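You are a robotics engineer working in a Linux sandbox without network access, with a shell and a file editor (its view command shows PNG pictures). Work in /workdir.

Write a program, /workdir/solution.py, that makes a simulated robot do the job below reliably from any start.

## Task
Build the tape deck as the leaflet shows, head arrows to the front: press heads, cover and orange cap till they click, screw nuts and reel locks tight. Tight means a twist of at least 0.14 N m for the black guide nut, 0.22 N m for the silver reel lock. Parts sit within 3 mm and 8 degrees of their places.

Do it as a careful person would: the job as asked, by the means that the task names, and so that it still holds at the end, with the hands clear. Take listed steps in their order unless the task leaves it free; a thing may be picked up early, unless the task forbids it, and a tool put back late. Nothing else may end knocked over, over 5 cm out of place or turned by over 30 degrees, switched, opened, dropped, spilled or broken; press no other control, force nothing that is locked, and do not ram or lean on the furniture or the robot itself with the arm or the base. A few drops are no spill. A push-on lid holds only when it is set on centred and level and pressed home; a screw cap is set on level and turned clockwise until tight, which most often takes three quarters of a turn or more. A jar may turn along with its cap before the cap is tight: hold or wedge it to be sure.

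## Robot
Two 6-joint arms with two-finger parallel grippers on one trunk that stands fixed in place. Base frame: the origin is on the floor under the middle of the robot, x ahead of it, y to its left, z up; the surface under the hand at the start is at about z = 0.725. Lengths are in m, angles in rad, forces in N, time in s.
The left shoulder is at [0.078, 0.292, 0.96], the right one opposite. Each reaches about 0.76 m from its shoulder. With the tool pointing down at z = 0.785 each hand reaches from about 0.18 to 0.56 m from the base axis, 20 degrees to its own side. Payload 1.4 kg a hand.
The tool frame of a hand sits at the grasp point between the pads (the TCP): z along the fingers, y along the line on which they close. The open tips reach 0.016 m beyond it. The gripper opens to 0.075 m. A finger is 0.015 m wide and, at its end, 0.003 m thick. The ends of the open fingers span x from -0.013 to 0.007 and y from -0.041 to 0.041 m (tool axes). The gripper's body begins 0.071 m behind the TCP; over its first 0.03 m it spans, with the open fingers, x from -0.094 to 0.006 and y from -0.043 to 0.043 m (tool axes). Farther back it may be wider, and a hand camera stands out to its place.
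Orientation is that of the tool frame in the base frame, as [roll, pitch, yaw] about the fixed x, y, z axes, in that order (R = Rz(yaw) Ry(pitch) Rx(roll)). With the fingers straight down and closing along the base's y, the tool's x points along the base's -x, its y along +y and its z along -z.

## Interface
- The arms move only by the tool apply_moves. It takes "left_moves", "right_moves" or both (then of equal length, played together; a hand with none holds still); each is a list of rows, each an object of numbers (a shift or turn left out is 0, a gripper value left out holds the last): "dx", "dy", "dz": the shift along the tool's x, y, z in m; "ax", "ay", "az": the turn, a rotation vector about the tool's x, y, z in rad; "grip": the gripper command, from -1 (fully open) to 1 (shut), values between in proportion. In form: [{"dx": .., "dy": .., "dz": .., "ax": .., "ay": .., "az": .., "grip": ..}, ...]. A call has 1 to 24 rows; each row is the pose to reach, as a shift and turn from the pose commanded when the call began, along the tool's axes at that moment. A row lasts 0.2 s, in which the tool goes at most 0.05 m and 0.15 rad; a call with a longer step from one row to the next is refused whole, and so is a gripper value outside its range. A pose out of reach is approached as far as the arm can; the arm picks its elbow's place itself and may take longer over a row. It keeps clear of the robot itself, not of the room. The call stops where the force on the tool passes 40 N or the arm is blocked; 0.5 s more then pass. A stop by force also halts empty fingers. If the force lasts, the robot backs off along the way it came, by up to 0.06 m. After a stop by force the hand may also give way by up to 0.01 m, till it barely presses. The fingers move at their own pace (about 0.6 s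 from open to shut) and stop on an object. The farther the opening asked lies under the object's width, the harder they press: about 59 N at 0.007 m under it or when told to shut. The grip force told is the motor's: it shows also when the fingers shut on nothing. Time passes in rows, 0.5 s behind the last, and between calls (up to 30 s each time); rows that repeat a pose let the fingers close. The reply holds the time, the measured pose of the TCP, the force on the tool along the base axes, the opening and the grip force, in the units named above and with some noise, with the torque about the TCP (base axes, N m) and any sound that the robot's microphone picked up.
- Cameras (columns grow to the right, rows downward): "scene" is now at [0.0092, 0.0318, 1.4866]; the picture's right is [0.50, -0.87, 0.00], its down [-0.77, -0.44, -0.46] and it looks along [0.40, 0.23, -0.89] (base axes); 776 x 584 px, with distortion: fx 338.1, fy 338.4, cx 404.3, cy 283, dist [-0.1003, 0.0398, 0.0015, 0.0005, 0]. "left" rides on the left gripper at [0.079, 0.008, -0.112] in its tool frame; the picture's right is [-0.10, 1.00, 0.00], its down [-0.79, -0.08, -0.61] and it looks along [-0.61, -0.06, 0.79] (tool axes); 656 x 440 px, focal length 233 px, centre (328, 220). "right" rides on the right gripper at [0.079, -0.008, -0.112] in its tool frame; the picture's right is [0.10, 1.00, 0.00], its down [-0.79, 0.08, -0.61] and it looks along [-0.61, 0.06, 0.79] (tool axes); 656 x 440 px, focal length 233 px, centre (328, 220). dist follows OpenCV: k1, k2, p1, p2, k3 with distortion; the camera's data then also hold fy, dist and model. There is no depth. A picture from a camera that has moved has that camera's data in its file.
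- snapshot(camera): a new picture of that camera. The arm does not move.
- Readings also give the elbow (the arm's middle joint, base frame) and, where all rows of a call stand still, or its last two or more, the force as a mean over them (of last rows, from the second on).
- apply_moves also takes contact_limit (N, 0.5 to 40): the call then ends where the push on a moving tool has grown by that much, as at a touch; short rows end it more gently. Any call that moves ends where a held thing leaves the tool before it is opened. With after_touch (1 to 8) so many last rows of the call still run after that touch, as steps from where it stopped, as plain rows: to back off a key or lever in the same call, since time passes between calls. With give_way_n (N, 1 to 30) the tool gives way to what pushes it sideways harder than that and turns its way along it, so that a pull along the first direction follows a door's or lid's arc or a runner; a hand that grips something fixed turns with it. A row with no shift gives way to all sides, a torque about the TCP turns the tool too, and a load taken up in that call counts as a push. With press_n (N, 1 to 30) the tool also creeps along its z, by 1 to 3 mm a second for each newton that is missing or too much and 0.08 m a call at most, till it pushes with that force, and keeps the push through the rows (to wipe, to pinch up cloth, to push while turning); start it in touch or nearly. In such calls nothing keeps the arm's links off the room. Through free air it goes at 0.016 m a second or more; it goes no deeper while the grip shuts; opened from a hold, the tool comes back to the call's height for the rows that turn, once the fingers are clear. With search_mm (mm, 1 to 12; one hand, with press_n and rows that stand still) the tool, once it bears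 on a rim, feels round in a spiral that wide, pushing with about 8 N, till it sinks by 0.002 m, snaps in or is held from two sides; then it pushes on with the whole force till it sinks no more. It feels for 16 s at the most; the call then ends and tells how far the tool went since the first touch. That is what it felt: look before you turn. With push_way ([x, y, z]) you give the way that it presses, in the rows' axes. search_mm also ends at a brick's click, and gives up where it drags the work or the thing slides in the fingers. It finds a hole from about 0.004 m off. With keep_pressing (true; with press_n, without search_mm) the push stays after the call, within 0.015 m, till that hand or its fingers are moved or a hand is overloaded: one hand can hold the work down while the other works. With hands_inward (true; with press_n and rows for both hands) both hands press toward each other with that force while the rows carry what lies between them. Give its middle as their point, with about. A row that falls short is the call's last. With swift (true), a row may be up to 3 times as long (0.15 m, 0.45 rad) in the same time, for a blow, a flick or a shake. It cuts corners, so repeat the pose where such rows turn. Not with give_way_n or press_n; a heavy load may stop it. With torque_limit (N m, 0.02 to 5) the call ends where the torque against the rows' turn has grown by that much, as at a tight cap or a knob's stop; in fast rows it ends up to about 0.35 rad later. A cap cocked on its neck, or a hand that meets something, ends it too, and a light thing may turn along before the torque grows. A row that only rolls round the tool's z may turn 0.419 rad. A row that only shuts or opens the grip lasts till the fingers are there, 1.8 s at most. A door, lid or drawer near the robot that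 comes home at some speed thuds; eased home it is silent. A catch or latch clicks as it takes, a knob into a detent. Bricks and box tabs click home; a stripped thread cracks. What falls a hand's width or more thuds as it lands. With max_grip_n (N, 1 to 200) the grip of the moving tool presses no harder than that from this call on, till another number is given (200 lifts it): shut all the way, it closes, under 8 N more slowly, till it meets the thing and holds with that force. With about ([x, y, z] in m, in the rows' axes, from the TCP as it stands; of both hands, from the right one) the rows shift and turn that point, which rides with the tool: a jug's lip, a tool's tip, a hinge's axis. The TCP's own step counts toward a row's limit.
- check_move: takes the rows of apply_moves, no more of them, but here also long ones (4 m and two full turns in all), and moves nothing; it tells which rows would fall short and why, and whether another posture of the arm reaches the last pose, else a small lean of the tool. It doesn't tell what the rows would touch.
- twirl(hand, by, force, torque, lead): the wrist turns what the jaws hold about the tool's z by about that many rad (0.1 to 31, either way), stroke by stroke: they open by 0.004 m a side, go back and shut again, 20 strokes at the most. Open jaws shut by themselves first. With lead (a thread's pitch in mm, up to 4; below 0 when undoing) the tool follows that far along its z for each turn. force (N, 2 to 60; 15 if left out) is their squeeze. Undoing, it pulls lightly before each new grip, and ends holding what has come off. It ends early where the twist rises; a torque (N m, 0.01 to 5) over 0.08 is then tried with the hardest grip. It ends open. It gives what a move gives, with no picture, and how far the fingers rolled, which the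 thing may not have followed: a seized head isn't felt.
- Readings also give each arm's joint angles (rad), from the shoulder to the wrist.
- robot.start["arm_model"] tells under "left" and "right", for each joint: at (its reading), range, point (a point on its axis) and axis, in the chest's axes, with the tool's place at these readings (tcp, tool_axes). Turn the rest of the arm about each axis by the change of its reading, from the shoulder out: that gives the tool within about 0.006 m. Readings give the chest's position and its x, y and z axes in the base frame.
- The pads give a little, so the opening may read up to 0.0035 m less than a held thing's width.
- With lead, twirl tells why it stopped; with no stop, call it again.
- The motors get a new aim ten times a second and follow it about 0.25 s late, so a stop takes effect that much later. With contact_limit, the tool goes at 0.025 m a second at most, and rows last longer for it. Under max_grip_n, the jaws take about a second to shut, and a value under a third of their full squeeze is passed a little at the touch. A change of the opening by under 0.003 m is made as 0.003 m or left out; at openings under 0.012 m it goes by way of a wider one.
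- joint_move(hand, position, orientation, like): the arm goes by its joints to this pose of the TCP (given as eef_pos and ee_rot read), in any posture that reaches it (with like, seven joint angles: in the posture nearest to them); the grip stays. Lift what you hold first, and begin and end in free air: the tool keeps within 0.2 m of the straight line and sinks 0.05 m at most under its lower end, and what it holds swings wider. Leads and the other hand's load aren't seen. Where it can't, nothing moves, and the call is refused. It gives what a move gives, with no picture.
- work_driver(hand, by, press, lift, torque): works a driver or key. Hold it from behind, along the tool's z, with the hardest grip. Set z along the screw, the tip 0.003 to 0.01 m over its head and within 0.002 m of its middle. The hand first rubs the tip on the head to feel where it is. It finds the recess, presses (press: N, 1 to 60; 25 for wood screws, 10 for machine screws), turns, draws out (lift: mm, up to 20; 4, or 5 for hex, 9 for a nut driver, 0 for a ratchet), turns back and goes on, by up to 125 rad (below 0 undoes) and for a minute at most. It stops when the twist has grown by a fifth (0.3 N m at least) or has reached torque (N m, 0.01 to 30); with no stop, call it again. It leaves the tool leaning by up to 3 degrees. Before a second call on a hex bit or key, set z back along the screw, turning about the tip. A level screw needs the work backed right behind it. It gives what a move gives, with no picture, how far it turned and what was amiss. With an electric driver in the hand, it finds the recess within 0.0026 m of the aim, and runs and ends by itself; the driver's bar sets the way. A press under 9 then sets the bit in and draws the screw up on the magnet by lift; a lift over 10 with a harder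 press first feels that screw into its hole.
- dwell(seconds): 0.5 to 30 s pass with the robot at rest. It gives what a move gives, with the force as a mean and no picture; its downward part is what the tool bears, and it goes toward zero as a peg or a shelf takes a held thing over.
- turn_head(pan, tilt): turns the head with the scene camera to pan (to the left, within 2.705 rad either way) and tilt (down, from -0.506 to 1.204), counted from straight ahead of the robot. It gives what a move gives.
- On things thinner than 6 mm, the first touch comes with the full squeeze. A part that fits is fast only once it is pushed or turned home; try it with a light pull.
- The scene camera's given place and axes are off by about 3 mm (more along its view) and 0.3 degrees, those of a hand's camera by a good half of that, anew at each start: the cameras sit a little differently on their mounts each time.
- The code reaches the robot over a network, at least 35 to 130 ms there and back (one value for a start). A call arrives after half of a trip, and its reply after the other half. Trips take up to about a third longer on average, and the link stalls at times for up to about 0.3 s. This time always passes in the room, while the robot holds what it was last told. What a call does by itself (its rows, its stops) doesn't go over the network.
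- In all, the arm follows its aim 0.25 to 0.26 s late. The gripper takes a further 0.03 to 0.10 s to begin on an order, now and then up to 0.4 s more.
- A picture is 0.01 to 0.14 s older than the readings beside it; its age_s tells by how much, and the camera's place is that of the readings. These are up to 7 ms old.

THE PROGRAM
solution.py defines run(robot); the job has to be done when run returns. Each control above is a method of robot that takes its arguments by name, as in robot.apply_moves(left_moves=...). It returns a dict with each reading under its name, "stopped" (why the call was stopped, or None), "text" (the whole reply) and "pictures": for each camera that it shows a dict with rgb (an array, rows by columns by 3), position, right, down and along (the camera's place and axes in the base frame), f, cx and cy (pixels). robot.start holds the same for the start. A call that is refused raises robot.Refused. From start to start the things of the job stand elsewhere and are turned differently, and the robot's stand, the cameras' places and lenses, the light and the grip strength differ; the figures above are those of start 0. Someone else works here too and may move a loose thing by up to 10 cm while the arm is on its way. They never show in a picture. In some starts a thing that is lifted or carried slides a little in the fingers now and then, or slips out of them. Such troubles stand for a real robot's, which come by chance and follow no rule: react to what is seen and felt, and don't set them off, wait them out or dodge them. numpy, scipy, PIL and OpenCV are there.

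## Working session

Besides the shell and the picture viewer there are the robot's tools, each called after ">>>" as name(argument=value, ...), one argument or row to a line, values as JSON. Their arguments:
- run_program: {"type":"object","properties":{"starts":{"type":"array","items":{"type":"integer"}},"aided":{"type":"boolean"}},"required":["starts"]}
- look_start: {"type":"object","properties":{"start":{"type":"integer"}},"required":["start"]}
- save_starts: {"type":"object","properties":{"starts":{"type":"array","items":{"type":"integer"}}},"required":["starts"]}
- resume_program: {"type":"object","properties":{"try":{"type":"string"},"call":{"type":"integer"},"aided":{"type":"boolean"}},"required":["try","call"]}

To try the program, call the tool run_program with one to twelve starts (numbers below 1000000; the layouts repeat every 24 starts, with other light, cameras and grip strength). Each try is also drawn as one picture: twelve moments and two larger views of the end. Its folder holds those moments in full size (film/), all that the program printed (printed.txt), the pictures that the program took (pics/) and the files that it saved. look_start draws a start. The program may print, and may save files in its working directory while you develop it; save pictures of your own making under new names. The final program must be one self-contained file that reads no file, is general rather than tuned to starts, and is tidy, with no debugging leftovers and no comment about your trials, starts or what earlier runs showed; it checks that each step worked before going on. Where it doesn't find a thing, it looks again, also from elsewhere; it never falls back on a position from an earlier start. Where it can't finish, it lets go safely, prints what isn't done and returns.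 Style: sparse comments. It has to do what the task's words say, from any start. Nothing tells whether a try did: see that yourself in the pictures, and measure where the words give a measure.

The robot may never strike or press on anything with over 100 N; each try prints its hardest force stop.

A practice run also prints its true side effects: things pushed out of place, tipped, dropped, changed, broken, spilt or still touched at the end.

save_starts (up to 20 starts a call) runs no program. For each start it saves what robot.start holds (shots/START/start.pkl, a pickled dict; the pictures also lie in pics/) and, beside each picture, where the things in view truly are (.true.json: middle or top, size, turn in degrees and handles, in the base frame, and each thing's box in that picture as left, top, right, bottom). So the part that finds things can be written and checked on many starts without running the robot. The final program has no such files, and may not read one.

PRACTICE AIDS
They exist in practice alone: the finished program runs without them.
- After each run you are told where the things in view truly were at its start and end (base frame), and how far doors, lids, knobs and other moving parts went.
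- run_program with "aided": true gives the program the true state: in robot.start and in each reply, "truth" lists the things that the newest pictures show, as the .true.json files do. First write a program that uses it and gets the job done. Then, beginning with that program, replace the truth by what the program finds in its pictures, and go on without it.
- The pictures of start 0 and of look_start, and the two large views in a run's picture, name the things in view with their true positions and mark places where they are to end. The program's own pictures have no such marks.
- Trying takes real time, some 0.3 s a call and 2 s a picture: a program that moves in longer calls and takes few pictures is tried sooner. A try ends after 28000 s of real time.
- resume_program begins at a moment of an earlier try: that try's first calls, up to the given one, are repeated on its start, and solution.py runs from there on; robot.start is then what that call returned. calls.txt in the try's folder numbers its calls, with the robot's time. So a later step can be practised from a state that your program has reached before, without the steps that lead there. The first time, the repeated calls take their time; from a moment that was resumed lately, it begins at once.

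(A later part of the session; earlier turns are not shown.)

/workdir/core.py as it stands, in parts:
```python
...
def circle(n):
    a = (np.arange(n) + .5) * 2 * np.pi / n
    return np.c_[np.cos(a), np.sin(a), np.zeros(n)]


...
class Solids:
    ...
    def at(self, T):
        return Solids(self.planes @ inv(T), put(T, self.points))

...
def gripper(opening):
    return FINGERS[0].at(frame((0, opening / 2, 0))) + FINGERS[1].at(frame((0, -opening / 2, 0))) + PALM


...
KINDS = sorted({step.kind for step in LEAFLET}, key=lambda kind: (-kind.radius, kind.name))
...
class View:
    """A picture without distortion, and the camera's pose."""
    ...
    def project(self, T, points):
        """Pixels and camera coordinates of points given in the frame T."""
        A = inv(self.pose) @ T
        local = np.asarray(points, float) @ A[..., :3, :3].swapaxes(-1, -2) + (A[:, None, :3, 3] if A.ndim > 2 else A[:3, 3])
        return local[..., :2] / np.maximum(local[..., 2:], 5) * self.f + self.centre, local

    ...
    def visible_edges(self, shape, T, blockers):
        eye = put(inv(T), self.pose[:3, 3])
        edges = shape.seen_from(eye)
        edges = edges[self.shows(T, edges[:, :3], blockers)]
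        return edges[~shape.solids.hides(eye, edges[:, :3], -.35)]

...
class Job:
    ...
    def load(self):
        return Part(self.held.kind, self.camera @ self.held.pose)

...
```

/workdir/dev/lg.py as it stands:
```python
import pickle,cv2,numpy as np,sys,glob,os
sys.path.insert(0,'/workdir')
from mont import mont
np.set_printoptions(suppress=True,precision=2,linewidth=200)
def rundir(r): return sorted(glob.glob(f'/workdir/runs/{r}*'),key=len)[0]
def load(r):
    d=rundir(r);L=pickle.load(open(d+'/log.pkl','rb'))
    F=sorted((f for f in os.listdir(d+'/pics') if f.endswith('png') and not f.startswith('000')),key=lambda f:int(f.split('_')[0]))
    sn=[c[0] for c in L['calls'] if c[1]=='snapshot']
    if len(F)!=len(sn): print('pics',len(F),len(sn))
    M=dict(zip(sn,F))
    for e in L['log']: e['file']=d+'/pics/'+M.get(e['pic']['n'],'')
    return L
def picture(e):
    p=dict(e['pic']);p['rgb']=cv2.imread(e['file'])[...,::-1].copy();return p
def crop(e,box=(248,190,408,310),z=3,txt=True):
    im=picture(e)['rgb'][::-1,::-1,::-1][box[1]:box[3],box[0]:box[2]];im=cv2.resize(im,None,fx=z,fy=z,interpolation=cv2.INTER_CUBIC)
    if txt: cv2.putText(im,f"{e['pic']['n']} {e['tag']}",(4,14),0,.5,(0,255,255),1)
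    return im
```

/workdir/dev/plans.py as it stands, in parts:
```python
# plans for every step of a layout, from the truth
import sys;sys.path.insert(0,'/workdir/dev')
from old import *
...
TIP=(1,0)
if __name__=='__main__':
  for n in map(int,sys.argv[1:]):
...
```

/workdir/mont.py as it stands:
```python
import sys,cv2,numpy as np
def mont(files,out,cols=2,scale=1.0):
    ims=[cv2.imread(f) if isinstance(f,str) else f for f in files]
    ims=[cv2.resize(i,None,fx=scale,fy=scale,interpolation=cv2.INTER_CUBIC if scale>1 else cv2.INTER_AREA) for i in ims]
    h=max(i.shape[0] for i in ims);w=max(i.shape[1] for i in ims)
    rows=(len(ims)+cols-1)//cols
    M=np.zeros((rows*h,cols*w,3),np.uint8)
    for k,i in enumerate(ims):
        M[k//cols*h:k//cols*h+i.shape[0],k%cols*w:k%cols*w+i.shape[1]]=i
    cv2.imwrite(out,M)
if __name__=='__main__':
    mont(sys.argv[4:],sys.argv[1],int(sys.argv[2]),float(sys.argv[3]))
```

```bash
cd /workdir && f(){ grep -v "look survey\|look start\|look hover\|look pick\|look above\|look after" runs/$1/out.txt | cut -c1-170 | sed 's/  */ /g'; }; f 011_start13 | sed -n '/^53 /,/^93 /p' | grep " load "; f 011_start9 | tail -n +3 | grep -v "truth stroke" ; echo; f 011_start1 | tail -n +3| grep -v " load \|truth stroke" | head -48
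```

```text
61 load 0.92 change [ 2.2 1.2 -1.8] true-est [-3.1 -3.8 3.1] yaw -86 tilt 0/30 offset 
63 load 0.99 change [-0.1 -0. 0.1] true-est [-2.2 -1. 4.2] yaw -88 tilt 12/18 offset [ 5.3 7.5 20.6]
65 load 1.0 change [ 0. -0. -0.] true-est [-2.5 -1. 4.9] yaw -88 tilt 13/17 offset [ 5.5 6.5 12.9]
67 load 0.99 change [-0. 0. -0.] true-est [-2.9 -1. 5.4] yaw -88 tilt 13/17 offset [ 5.9 6.6 10.3]
69 load 0.99 change [-0. -0. 0.] true-est [-2.4 -0.9 5. ] yaw -88 tilt 13/17 offset [ 5.5 6.4 12.8]
71 load 0.98 change [ 0. 0. -0.] true-est [-2.4 -1.4 5.2] yaw -88 tilt 13/17 offset [ 6.4 5.8 12.6]
75 load 0.99 change [-1.1 -0.3 -0. ] true-est [-1.6 -0.8 2.2] yaw -88 tilt 13/17 offset [ 4.6 2.3 11.6]
77 load 0.99 change [-0. 0. 0.] true-est [-1.4 -1.1 1.6] yaw -88 tilt 13/17 offset [ 6.4 1.6 12.2]
79 load 0.99 change [ 0. -0. -0.] true-est [-1.6 -0.7 2.2] yaw -88 tilt 14/17 offset [ 4.6 1.1 11.6]
81 load 0.97 change [-0.1 0.1 0. ] true-est [-1.1 -1.1 2.3] yaw -88 tilt 13/17 offset [ 6.2 -0.4 11.4]
85 load 0.97 change [-0.4 -0.1 0. ] true-est [-0.9 -0.4 1.6] yaw -88 tilt 14/17 offset [ 5.9 0.9 12.2]
87 load 0.99 change [ 0.1 -0. 0. ] true-est [-1.2 -0.5 1.3] yaw -88 tilt 13/17 offset [4.1 0.9 8.5]
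89 load 0.99 change [-0. -0. 0.] true-est [-1.3 -1.2 0.8] yaw -88 tilt 13/17 offset [ 6.4 1.7 12.9]
91 load 0.98 change [ 0. 0. -0.] true-est [-1.1 -0.9 0.9] yaw -88 tilt 13/17 offset [ 5.1 1.4 10.9]
16 == 13 full silver reel clock 48.5 cpu 14.68
18 inspect 0.82 moved [4.3 1.6 3.6] true-est [-2.5 -6.9 -8. ] yaw -90 tilt 0/0 [('empty gold reel', 0.34), ('capstan sleeve', 0.34)]
18 plan True [613. 595. 755.] pitch 35.23 take 30.0 54.0 [ 27. 75. -52. -55. 2. 0.] place 31.38 54.0 [ 11. 39. 3. -74. 2. 2.]
22 load 0.76 change [-0.7 0.4 -0.5] true-est [-2. -7.8 -7.7] yaw -90 tilt 0/1 offset 
22 picked 35.4 tool-take [-0.13 0.44 1.17]
24 load 0.66 change [ 0. 0.1 -0.1] true-est [-2.5 -4.2 -3.5] yaw -90 tilt 2/2 offset [-5.6 0.2 35.5]
26 load 0.64 change [-0. -0. 0.] true-est [-1.3 -0.4 -1.2] yaw -90 tilt 1/1 offset [-5.7 -4.7 33.3]
28 load 0.67 change [ 0. 0. -0.] true-est [ 0.3 -0.2 -0.9] yaw -90 tilt 1/1 offset [-3.3 -2. 33.9]
30 load 0.66 change [-0. 0. -0.] true-est [-0.4 -0.1 -1.6] yaw -90 tilt 0/1 offset [-1.5 -1.1 34.6]
32 load 0.65 change [-0. -0. 0.] true-est [ 0.2 -0.6 -0.9] yaw -90 tilt 0/1 offset [-1.1 -0.6 34.9]
33 PECK [0. 0. 0.] depth 0.69 offset [ 0.88 0.62 31.31] F [0.5 0. 2.8]
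34 truth peck [ 1.1 -0.1 30. ] -105 1
36 load 0.65 change [-0.8 -0.1 -0.1] true-est [ 1.7 0.4 -1.4] yaw -90 tilt 0/1 offset [-1.6 -0.5 30.4]
38 load 0.65 change [-0. -0. 0.] true-est [ 1.7 0.3 -1.4] yaw -90 tilt 0/1 offset [-1.7 -0.5 30.4]
40 load 0.65 change [-0. 0. 0.] true-est [ 1.5 0.5 -1.6] yaw -90 tilt 0/1 offset [-1.5 -0.6 30.6]
42 load 0.65 change [ 0. -0. -0.] true-est [ 1. 0.3 -1.6] yaw -90 tilt 1/2 offset [-6.1 -1.5 33.6]
43 PECK [0. 0. 0.] depth 3.0 offset [-1.21 -0.6 29. ] F [-1.3 -0.7 -1. ]
44 truth peck [ 0.1 -0.1 27. ] -105 1
46 load 0.7 change [ 1.3 0.3 -3.9] true-est [ 0.4 0.1 -1.1] yaw -90 tilt 1/1 offset [-0.4 -0.2 25.1]
48 load 0.66 change [-0. -0. 0.] true-est [ 0.3 0.2 -0.5] yaw -90 tilt 1/1 offset [-0.3 -0.3 30.5]
50 load 0.65 change [-0.2 0. -0. ] true-est [ 0.6 0.1 -0.9] yaw -90 tilt 1/0 offset [-1.4 -0.3 31.9]
52 load 0.64 change [-0. -0. 0.] true-est [ 0.5 -0.3 -1.1] yaw -90 tilt 2/1 offset [-3.5 -0.9 35.2]
53 PECK [1.3 0.3 0. ] depth 0.84 offset [ 0.74 1.37 31.16] F [ 5.8 0.3 -0.3]
54 truth peck [ 1.1 -0.1 30. ] -105 2
56 load 0.68 change [-0.7 -0.1 -0.1] true-est [ 1. 0.4 -1.2] yaw -90 tilt 2/2 offset [-1.2 -0.6 27.2]
57 PECK [-1.3 -0.3 0. ] depth 5.21 offset [-1.39 -0.46 26.79] F [ 2.5 1.1 -1.3]
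58 truth peck [ 0.1 -0.1 25. ] -105 1
60 PRESS 8 '' [-1.68 0.97 2.32]
61 lowered [-1.66 1.28 2.48] [-7.1 -2. -1.2]
64 SITS full silver reel 0.54 [-0.32 1.16 2.65] truth (array([ 0., -0., 0.]), -15, 0)
64 == 15 silver reel lock clock 116.1 cpu 16.74
66 inspect 0.79 moved [ 1.8 -4. 2. ] true-est [ 1.3 -4.2 -0.8] yaw -90 tilt 0/0 []
66 plan True [459. 646. 746.] pitch 15.06 take 23.86 49.0 [ 40. 69. -42. -39. 1. 2.] place 37.08 49.0 [ 11. 58. -41. -29. 1. 2.]
72 load 0.46 change [0.8 0.8 0.3] true-est [-0. -4. -1.3] yaw -90 tilt 0/0 offset 
72 picked 29.9 tool-take [ 0.94 -0.52 1.74]
74 load 0.62 change [-0.2 0.2 -0.2] true-est [-1.3 -0.8 0.2] yaw -90 tilt 1/0 offset [-2.6 2.7 20.9]
76 load 0.55 change [-0. -0. -0.] true-est [-1.3 -0.7 0.6] yaw -90 tilt 1/0 offset [-1.6 4.6 15.5]
77 PECK [-1.3 4.8 0. ] depth 0.94 offset [-0.52 4.81 9.06] F [0. 0.4 2. ]
78 truth peck [-2. 4.9 10. ] -120 1
80 load 0.52 change [-0.9 -0.2 -0. ] true-est [-0.7 -0.1 -0. ] yaw -90 tilt 1/0 offset [-1.2 1. 15. ]
82 load 0.55 change [ 0.1 0.1 -0. ] true-est [-1.3 0.2 -0.8] yaw -90 tilt 1/0 offset [-0.6 -0.2 12.8]
83 PECK [0. 0. 0.] depth 1.77 offset [1.06 0.08 8.23] F [-1.6 -0.3 0.9]
84 truth peck [ 0. -0. 8.] -120 0
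85 STROKE False M [-0.1 0.17 0.11] F [-8.5 -1.2 1.6] heading -57.57 pads [ 1.96 -2.37 19.57] 30.3 
90 STROKE False M [0.1 0.07 0.16] F [-11.1 -4.3 0.5] heading -67.61 pads [-2.02 -0.52 8.9 ] 30.6 
95 STROKE False M [0.05 0.27 0.07] F [11.6 2.6 1.8] heading -68.11 pads [ 0.81 1.19 13.62] 30.9 
100 STROKE False M [0.05 0.03 0.12] F [-13.8 -3.4 0.3] heading -67.56 pads [ 0.4 1.41 11.39] 31.3 
105 STROKE False M [0.13 0. 0.02] F [-14.3 -4.1 0.8] heading -68.05 pads [ 0.6 1.14 11.11] 30.8 
110 STROKE False M [-0.09 0.17 -0.02] F [-5.8 -1. 1.3] heading -68.32 pads [ 1.03 -1.01 11.98] 30.9 
115 STROKE False M [-0.1 0.43 0.07] F [15.7 4.9 1.2] heading -67.81 pads [ 1.09 0.98 12.96] 31.3 
120 STROKE False M [0. 0.43 0.14] F [16.2 3.7 1.3] heading -67.89 pads [ 0.91 1.04 12.41] 30.8 
125 STROKE False M [0.03 0.02 0.01] F [-13.7 -4.7 -0.3] heading -68.28 pads [ 1.1 -0.88 11.21] 30.8 
130 STROKE False M [-0.06 -0.13 0.06] F [-15.4 -4.7 0.6] heading -67.56 pads [ 1.14 -1.05 11.08] 31.1 
135 STROKE False M [0.01 0.31 0.11] F [14.3 4.2 -0.4] heading -67.83 pads [-1.74 0.56 10.07] 30.9 
140 STROKE False M [-0.11 0.24 0.09] F [5.6 1.9 0.4] heading -67.64 pads [ 0.46 -0.51 11.53] 30.6 
145 STROKE False M [-0.08 0.04 0. ] F [9.2 3. 0.1] heading -68.23 pads [ 1.14 -1.14 11.91] 30.8 
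150 STROKE False M [ 0.1 -0.03 0.1 ] F [-4. -1.9 0.9] heading -67.94 pads [-3.01 0.98 7.91] 31.3 
155 !! apply_moves stopped in row 14 (left hand): the torque grew by the amount asked; the commanded pose is now the measured one {'stopped in row 14 (left hand)': 'th
155 STROKE True M [-0.06 0.09 -0.11] F [4.1 2.2 0.9] heading -1.78 pads [ 8.8 0.83 11.93] 30.4 
157 twist 0.14 [-0.08 0.13 0.29] [8. 1.5 3.1] 
158 truth tight [-0. -0. 0.] -132 0
161 SITS silver reel lock 0.63 [ 0.02 -0.09 1.02] truth (array([0., 0., 0.]), -42, 0)
162 END 360.3 18.6

19 == 14 empty gold reel clock 53.4 cpu 17.46
21 inspect 0.83 moved [-2.2 1. 0.1] true-est [-0. 1.3 -4. ] yaw -90 tilt 0/0 [('black guide nut', 0.27), ('capstan sleeve', 0.36)]
21 plan True [606. 2. 752.] pitch 35.08 take 31.48 54.0 [-28. 75. -52. -55. -1. -0.] place 31.21 54.0 [-12. 39. 2. -73. -1. -1.]
27 picked 35.0 tool-take [ 1.47 -0.17 -1.3 ]
36 PECK [0. 0. 0.] depth 8.0 offset [-1.31 0.47 24. ] F [-3.4 0.8 -1. ]
37 truth peck [ 0.1 0. 23. ] -75 0
38 lowered [-0.49 0.44 1.71] [-1.8 0.6 0.8]
41 SITS empty gold reel 0.54 [-0.12 0.29 2.02] truth (array([0., 0., 0.]), 15, 0)
41 == 16 silver reel lock clock 87.9 cpu 18.96
43 inspect 0.83 moved [0.3 3.8 1.2] true-est [-1.5 1.1 -1.7] yaw -90 tilt 0/0 []
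43 plan True [458. -52. 746.] pitch 20.02 take 26.12 49.0 [-42. 64. -34. -46. 9. 27.] place 34.38 49.0 [-13. 51. -28. -41. -1. -1.]
47 picked 29.9 tool-take [0.79 0.09 1.14]
54 PECK [1.3 4.8 0. ] depth 0.29 offset [1.91 3.96 9.71] F [ 2.5 -0.8 3.5]
55 truth peck [1. 5. 9.] -90 1
64 PECK [0. 0. 0.] depth 1.27 offset [ 0.38 -0.45 8.73] F [ 2.4 -0.7 3.1]
65 truth peck [0. 0. 8.] -90 0
74 PECK [0. 0. 0.] depth -0.46 offset [-1.2 -1.38 10.46] F [ 7.1 -2.5 0.6]
75 truth peck [0. 0. 8.] -90 0
84 PECK [ 1.3 -0.3 0. ] depth -1.52 offset [ 5.63 -1.5 11.52] F [-0.3 0.5 0.3]
85 truth peck [ 6.1 -2. 10. ] -90 2
94 PECK [-1.3 0.3 0. ] depth 1.57 offset [ 1. -0.81 8.43] F [ 1.4 -0.2 0.9]
95 truth peck [0. 0. 8.] -90 0
96 STROKE False M [0.12 0.08 0.08] F [-3.1 0. -0.7] heading -91.79 pads [-4.37 -0.62 15.84] 30.1 
101 STROKE False M [0.04 0.29 0.1 ] F [12.2 -2.5 -0.7] heading -92.52 pads [ 1.47 -1.45 10.47] 31.0 
106 STROKE False M [0.07 0.16 0.14] F [ 9.3 -1.7 1. ] heading -92.04 pads [ 0.07 0.25 11.31] 31.0 
111 STROKE False M [0.09 0.24 0.11] F [-5.5 1.2 -0.1] heading -91.83 pads [ 0.44 -0.11 9.03] 30.6 
116 STROKE False M [-0.05 -0.13 0.02] F [-14. 1.1 -0.6] heading -92.26 pads [ 0.49 -2.05 8.63] 30.8 
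121 STROKE False M [0.03 0.15 0.08] F [-1.2 -0.2 0.2] heading -91.92 pads [ 1.34 -0.76 12.04] 31.2 
126 STROKE False M [0.14 0.15 0.06] F [-10.7 0.4 -0.1] heading -92.06 pads [-1.8 0.95 7.62] 30.6 
131 STROKE False M [0.05 0.08 0.09] F [-12.9 1.3 -0.5] heading -92.34 pads [ 1.3 -0.01 11.27] 30.8 
136 STROKE False M [0.05 0.27 0.02] F [15.6 -2.2 0.8] heading -92.27 pads [ 1.56 -1.24 11.08] 31.0 
141 STROKE False M [0.07 0.24 0.06] F [ 1.6 -0.4 0.4] heading -92.05 pads [ 1.54 -0.42 12.7 ] 30.6 
146 STROKE False M [-0.02 0.14 0.06] F [13.1 -1.6 1.4] heading -91.88 pads [ 0.99 0.08 13.29] 30.4 
151 STROKE False M [-0.06 0.11 -0.07] F [-1.2 0.2 -0.4] heading -92.55 pads [ 1.36 -0.81 12.89] 31.0 
156 STROKE False M [0.08 0.09 0.13] F [-10.4 0.4 -1.2] heading -92.18 pads [-3.97 0.67 5.81] 31.0 
161 STROKE False M [0.13 0.22 0.11] F [15. -3.4 1.8] heading -91.96 pads [ 1.38 -0.41 13.18] 30.4 
166 STROKE False M [-0.04 0.1 0.35] F [11.4 -2. 1.5] heading -90.67 pads [ 1.46 0.72 13.28] 30.8 
171 STROKE False M [0.08 0.06 0.29] F [-12. 1.4 0.4] heading -90.51 pads [ 0.45 1.91 11.61] 30.6 
176 STROKE False M [ 0.05 -0.01 0.4 ] F [-13.9 1.4 -0.4] heading -91.16 pads [ 1.01 -0.06 12.77] 30.6 
181 STROKE False M [-0.01 -0.14 0.26] F [-15.3 2.2 0.5] heading -91.22 pads [ 0.5 1.12 12.91] 30.6 
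186 STROKE False M [-0.03 -0.16 0.19] F [-10.9 0.7 -0.3] heading -91.1 pads [ 0.95 0.41 13.57] 30.4 
191 STROKE False M [0.14 0.16 0.35] F [ 9.3 -1.6 1.4] heading -90.94 pads [ 1.49 0.51 13.9 ] 30.4 
195 SETBACK it does not get tight
196 == 16 silver reel lock clock 428.8 cpu 22.41
198 inspect 0.87 moved [ 1.2 -2.2 0.3] true-est [-1.7 -0.5 -0.4] yaw -90 tilt 0/0 []
198 plan True [457. 594. 744.] pitch 15.01 take 20.69 49.0 [ 36. 58. -22. -49. -1. -4.] place 40.31 49.0 [-13. 58. -42. -29. -0. -1.]
204 picked 31.0 tool-take [-1.14 -0.8 0.21]
210 PECK [1.3 4.8 0. ] depth -4.92 offset [ 2.57 4.47 14.92] F [ 3.9 -0.8 4.2]
```

```bash
cd /workdir && cat > dev/show.py <<'E'
# show.py run n1 n2 ... : crops round the fingers, with the model's held part drawn in
import sys;sys.path.insert(0,'/workdir/dev')
from lg import *
from core import *
K={k.name:k for k in KINDS}
def draw(e,parts=(),box=(248,180,408,300),z=3,gamma=.8):
    p=picture(e);v=View(p,e['cam']);im=np.uint8(255*(p['rgb']/255)**gamma)[::-1,::-1,::-1][box[1]:box[3],box[0]:box[2]];im=cv2.resize(im,None,fx=z,fy=z,interpolation=cv2.INTER_CUBIC)
    parts=list(parts)+([(K[e['held'][0]],e['cam']@e['held'][1])] if e.get('held') else [])
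    for k,T in parts:
        ed=v.visible_edges(k.shape,T,gripper(e['opening']).at(e['tool']))
        for u in v.project(T,ed[:,:3])[0]: cv2.circle(im,tuple(np.int32(((np.array([655,439])-u-box[:2]+.5)*z-.5).round())),1,(255,0,255),-1)
    cv2.putText(im,f"{e['pic']['n']} {e['tag']}",(4,14),0,.5,(0,255,255),1);return im
if __name__=='__main__':
    ims=[];box=(248,180,408,300);z=3
    for a in sys.argv[1:]:
        if a=='wide': box=(128,110,528,410);z=1.2
        elif a=='full': box=(0,0,656,440);z=.75
        elif a=='near': box=(248,180,408,300);z=3
        elif '_' in a: L=load(a)
        else: ims.append(draw(min(L['log'],key=lambda e:abs(e['pic']['n']-int(a))),box=box,z=z))
    mont(ims,'/workdir/v/a.png',3)
E
python dev/show.py 011_start12 26 28 33 49 66 76 011_start13 61 73 83
```

```text
(no output)
```

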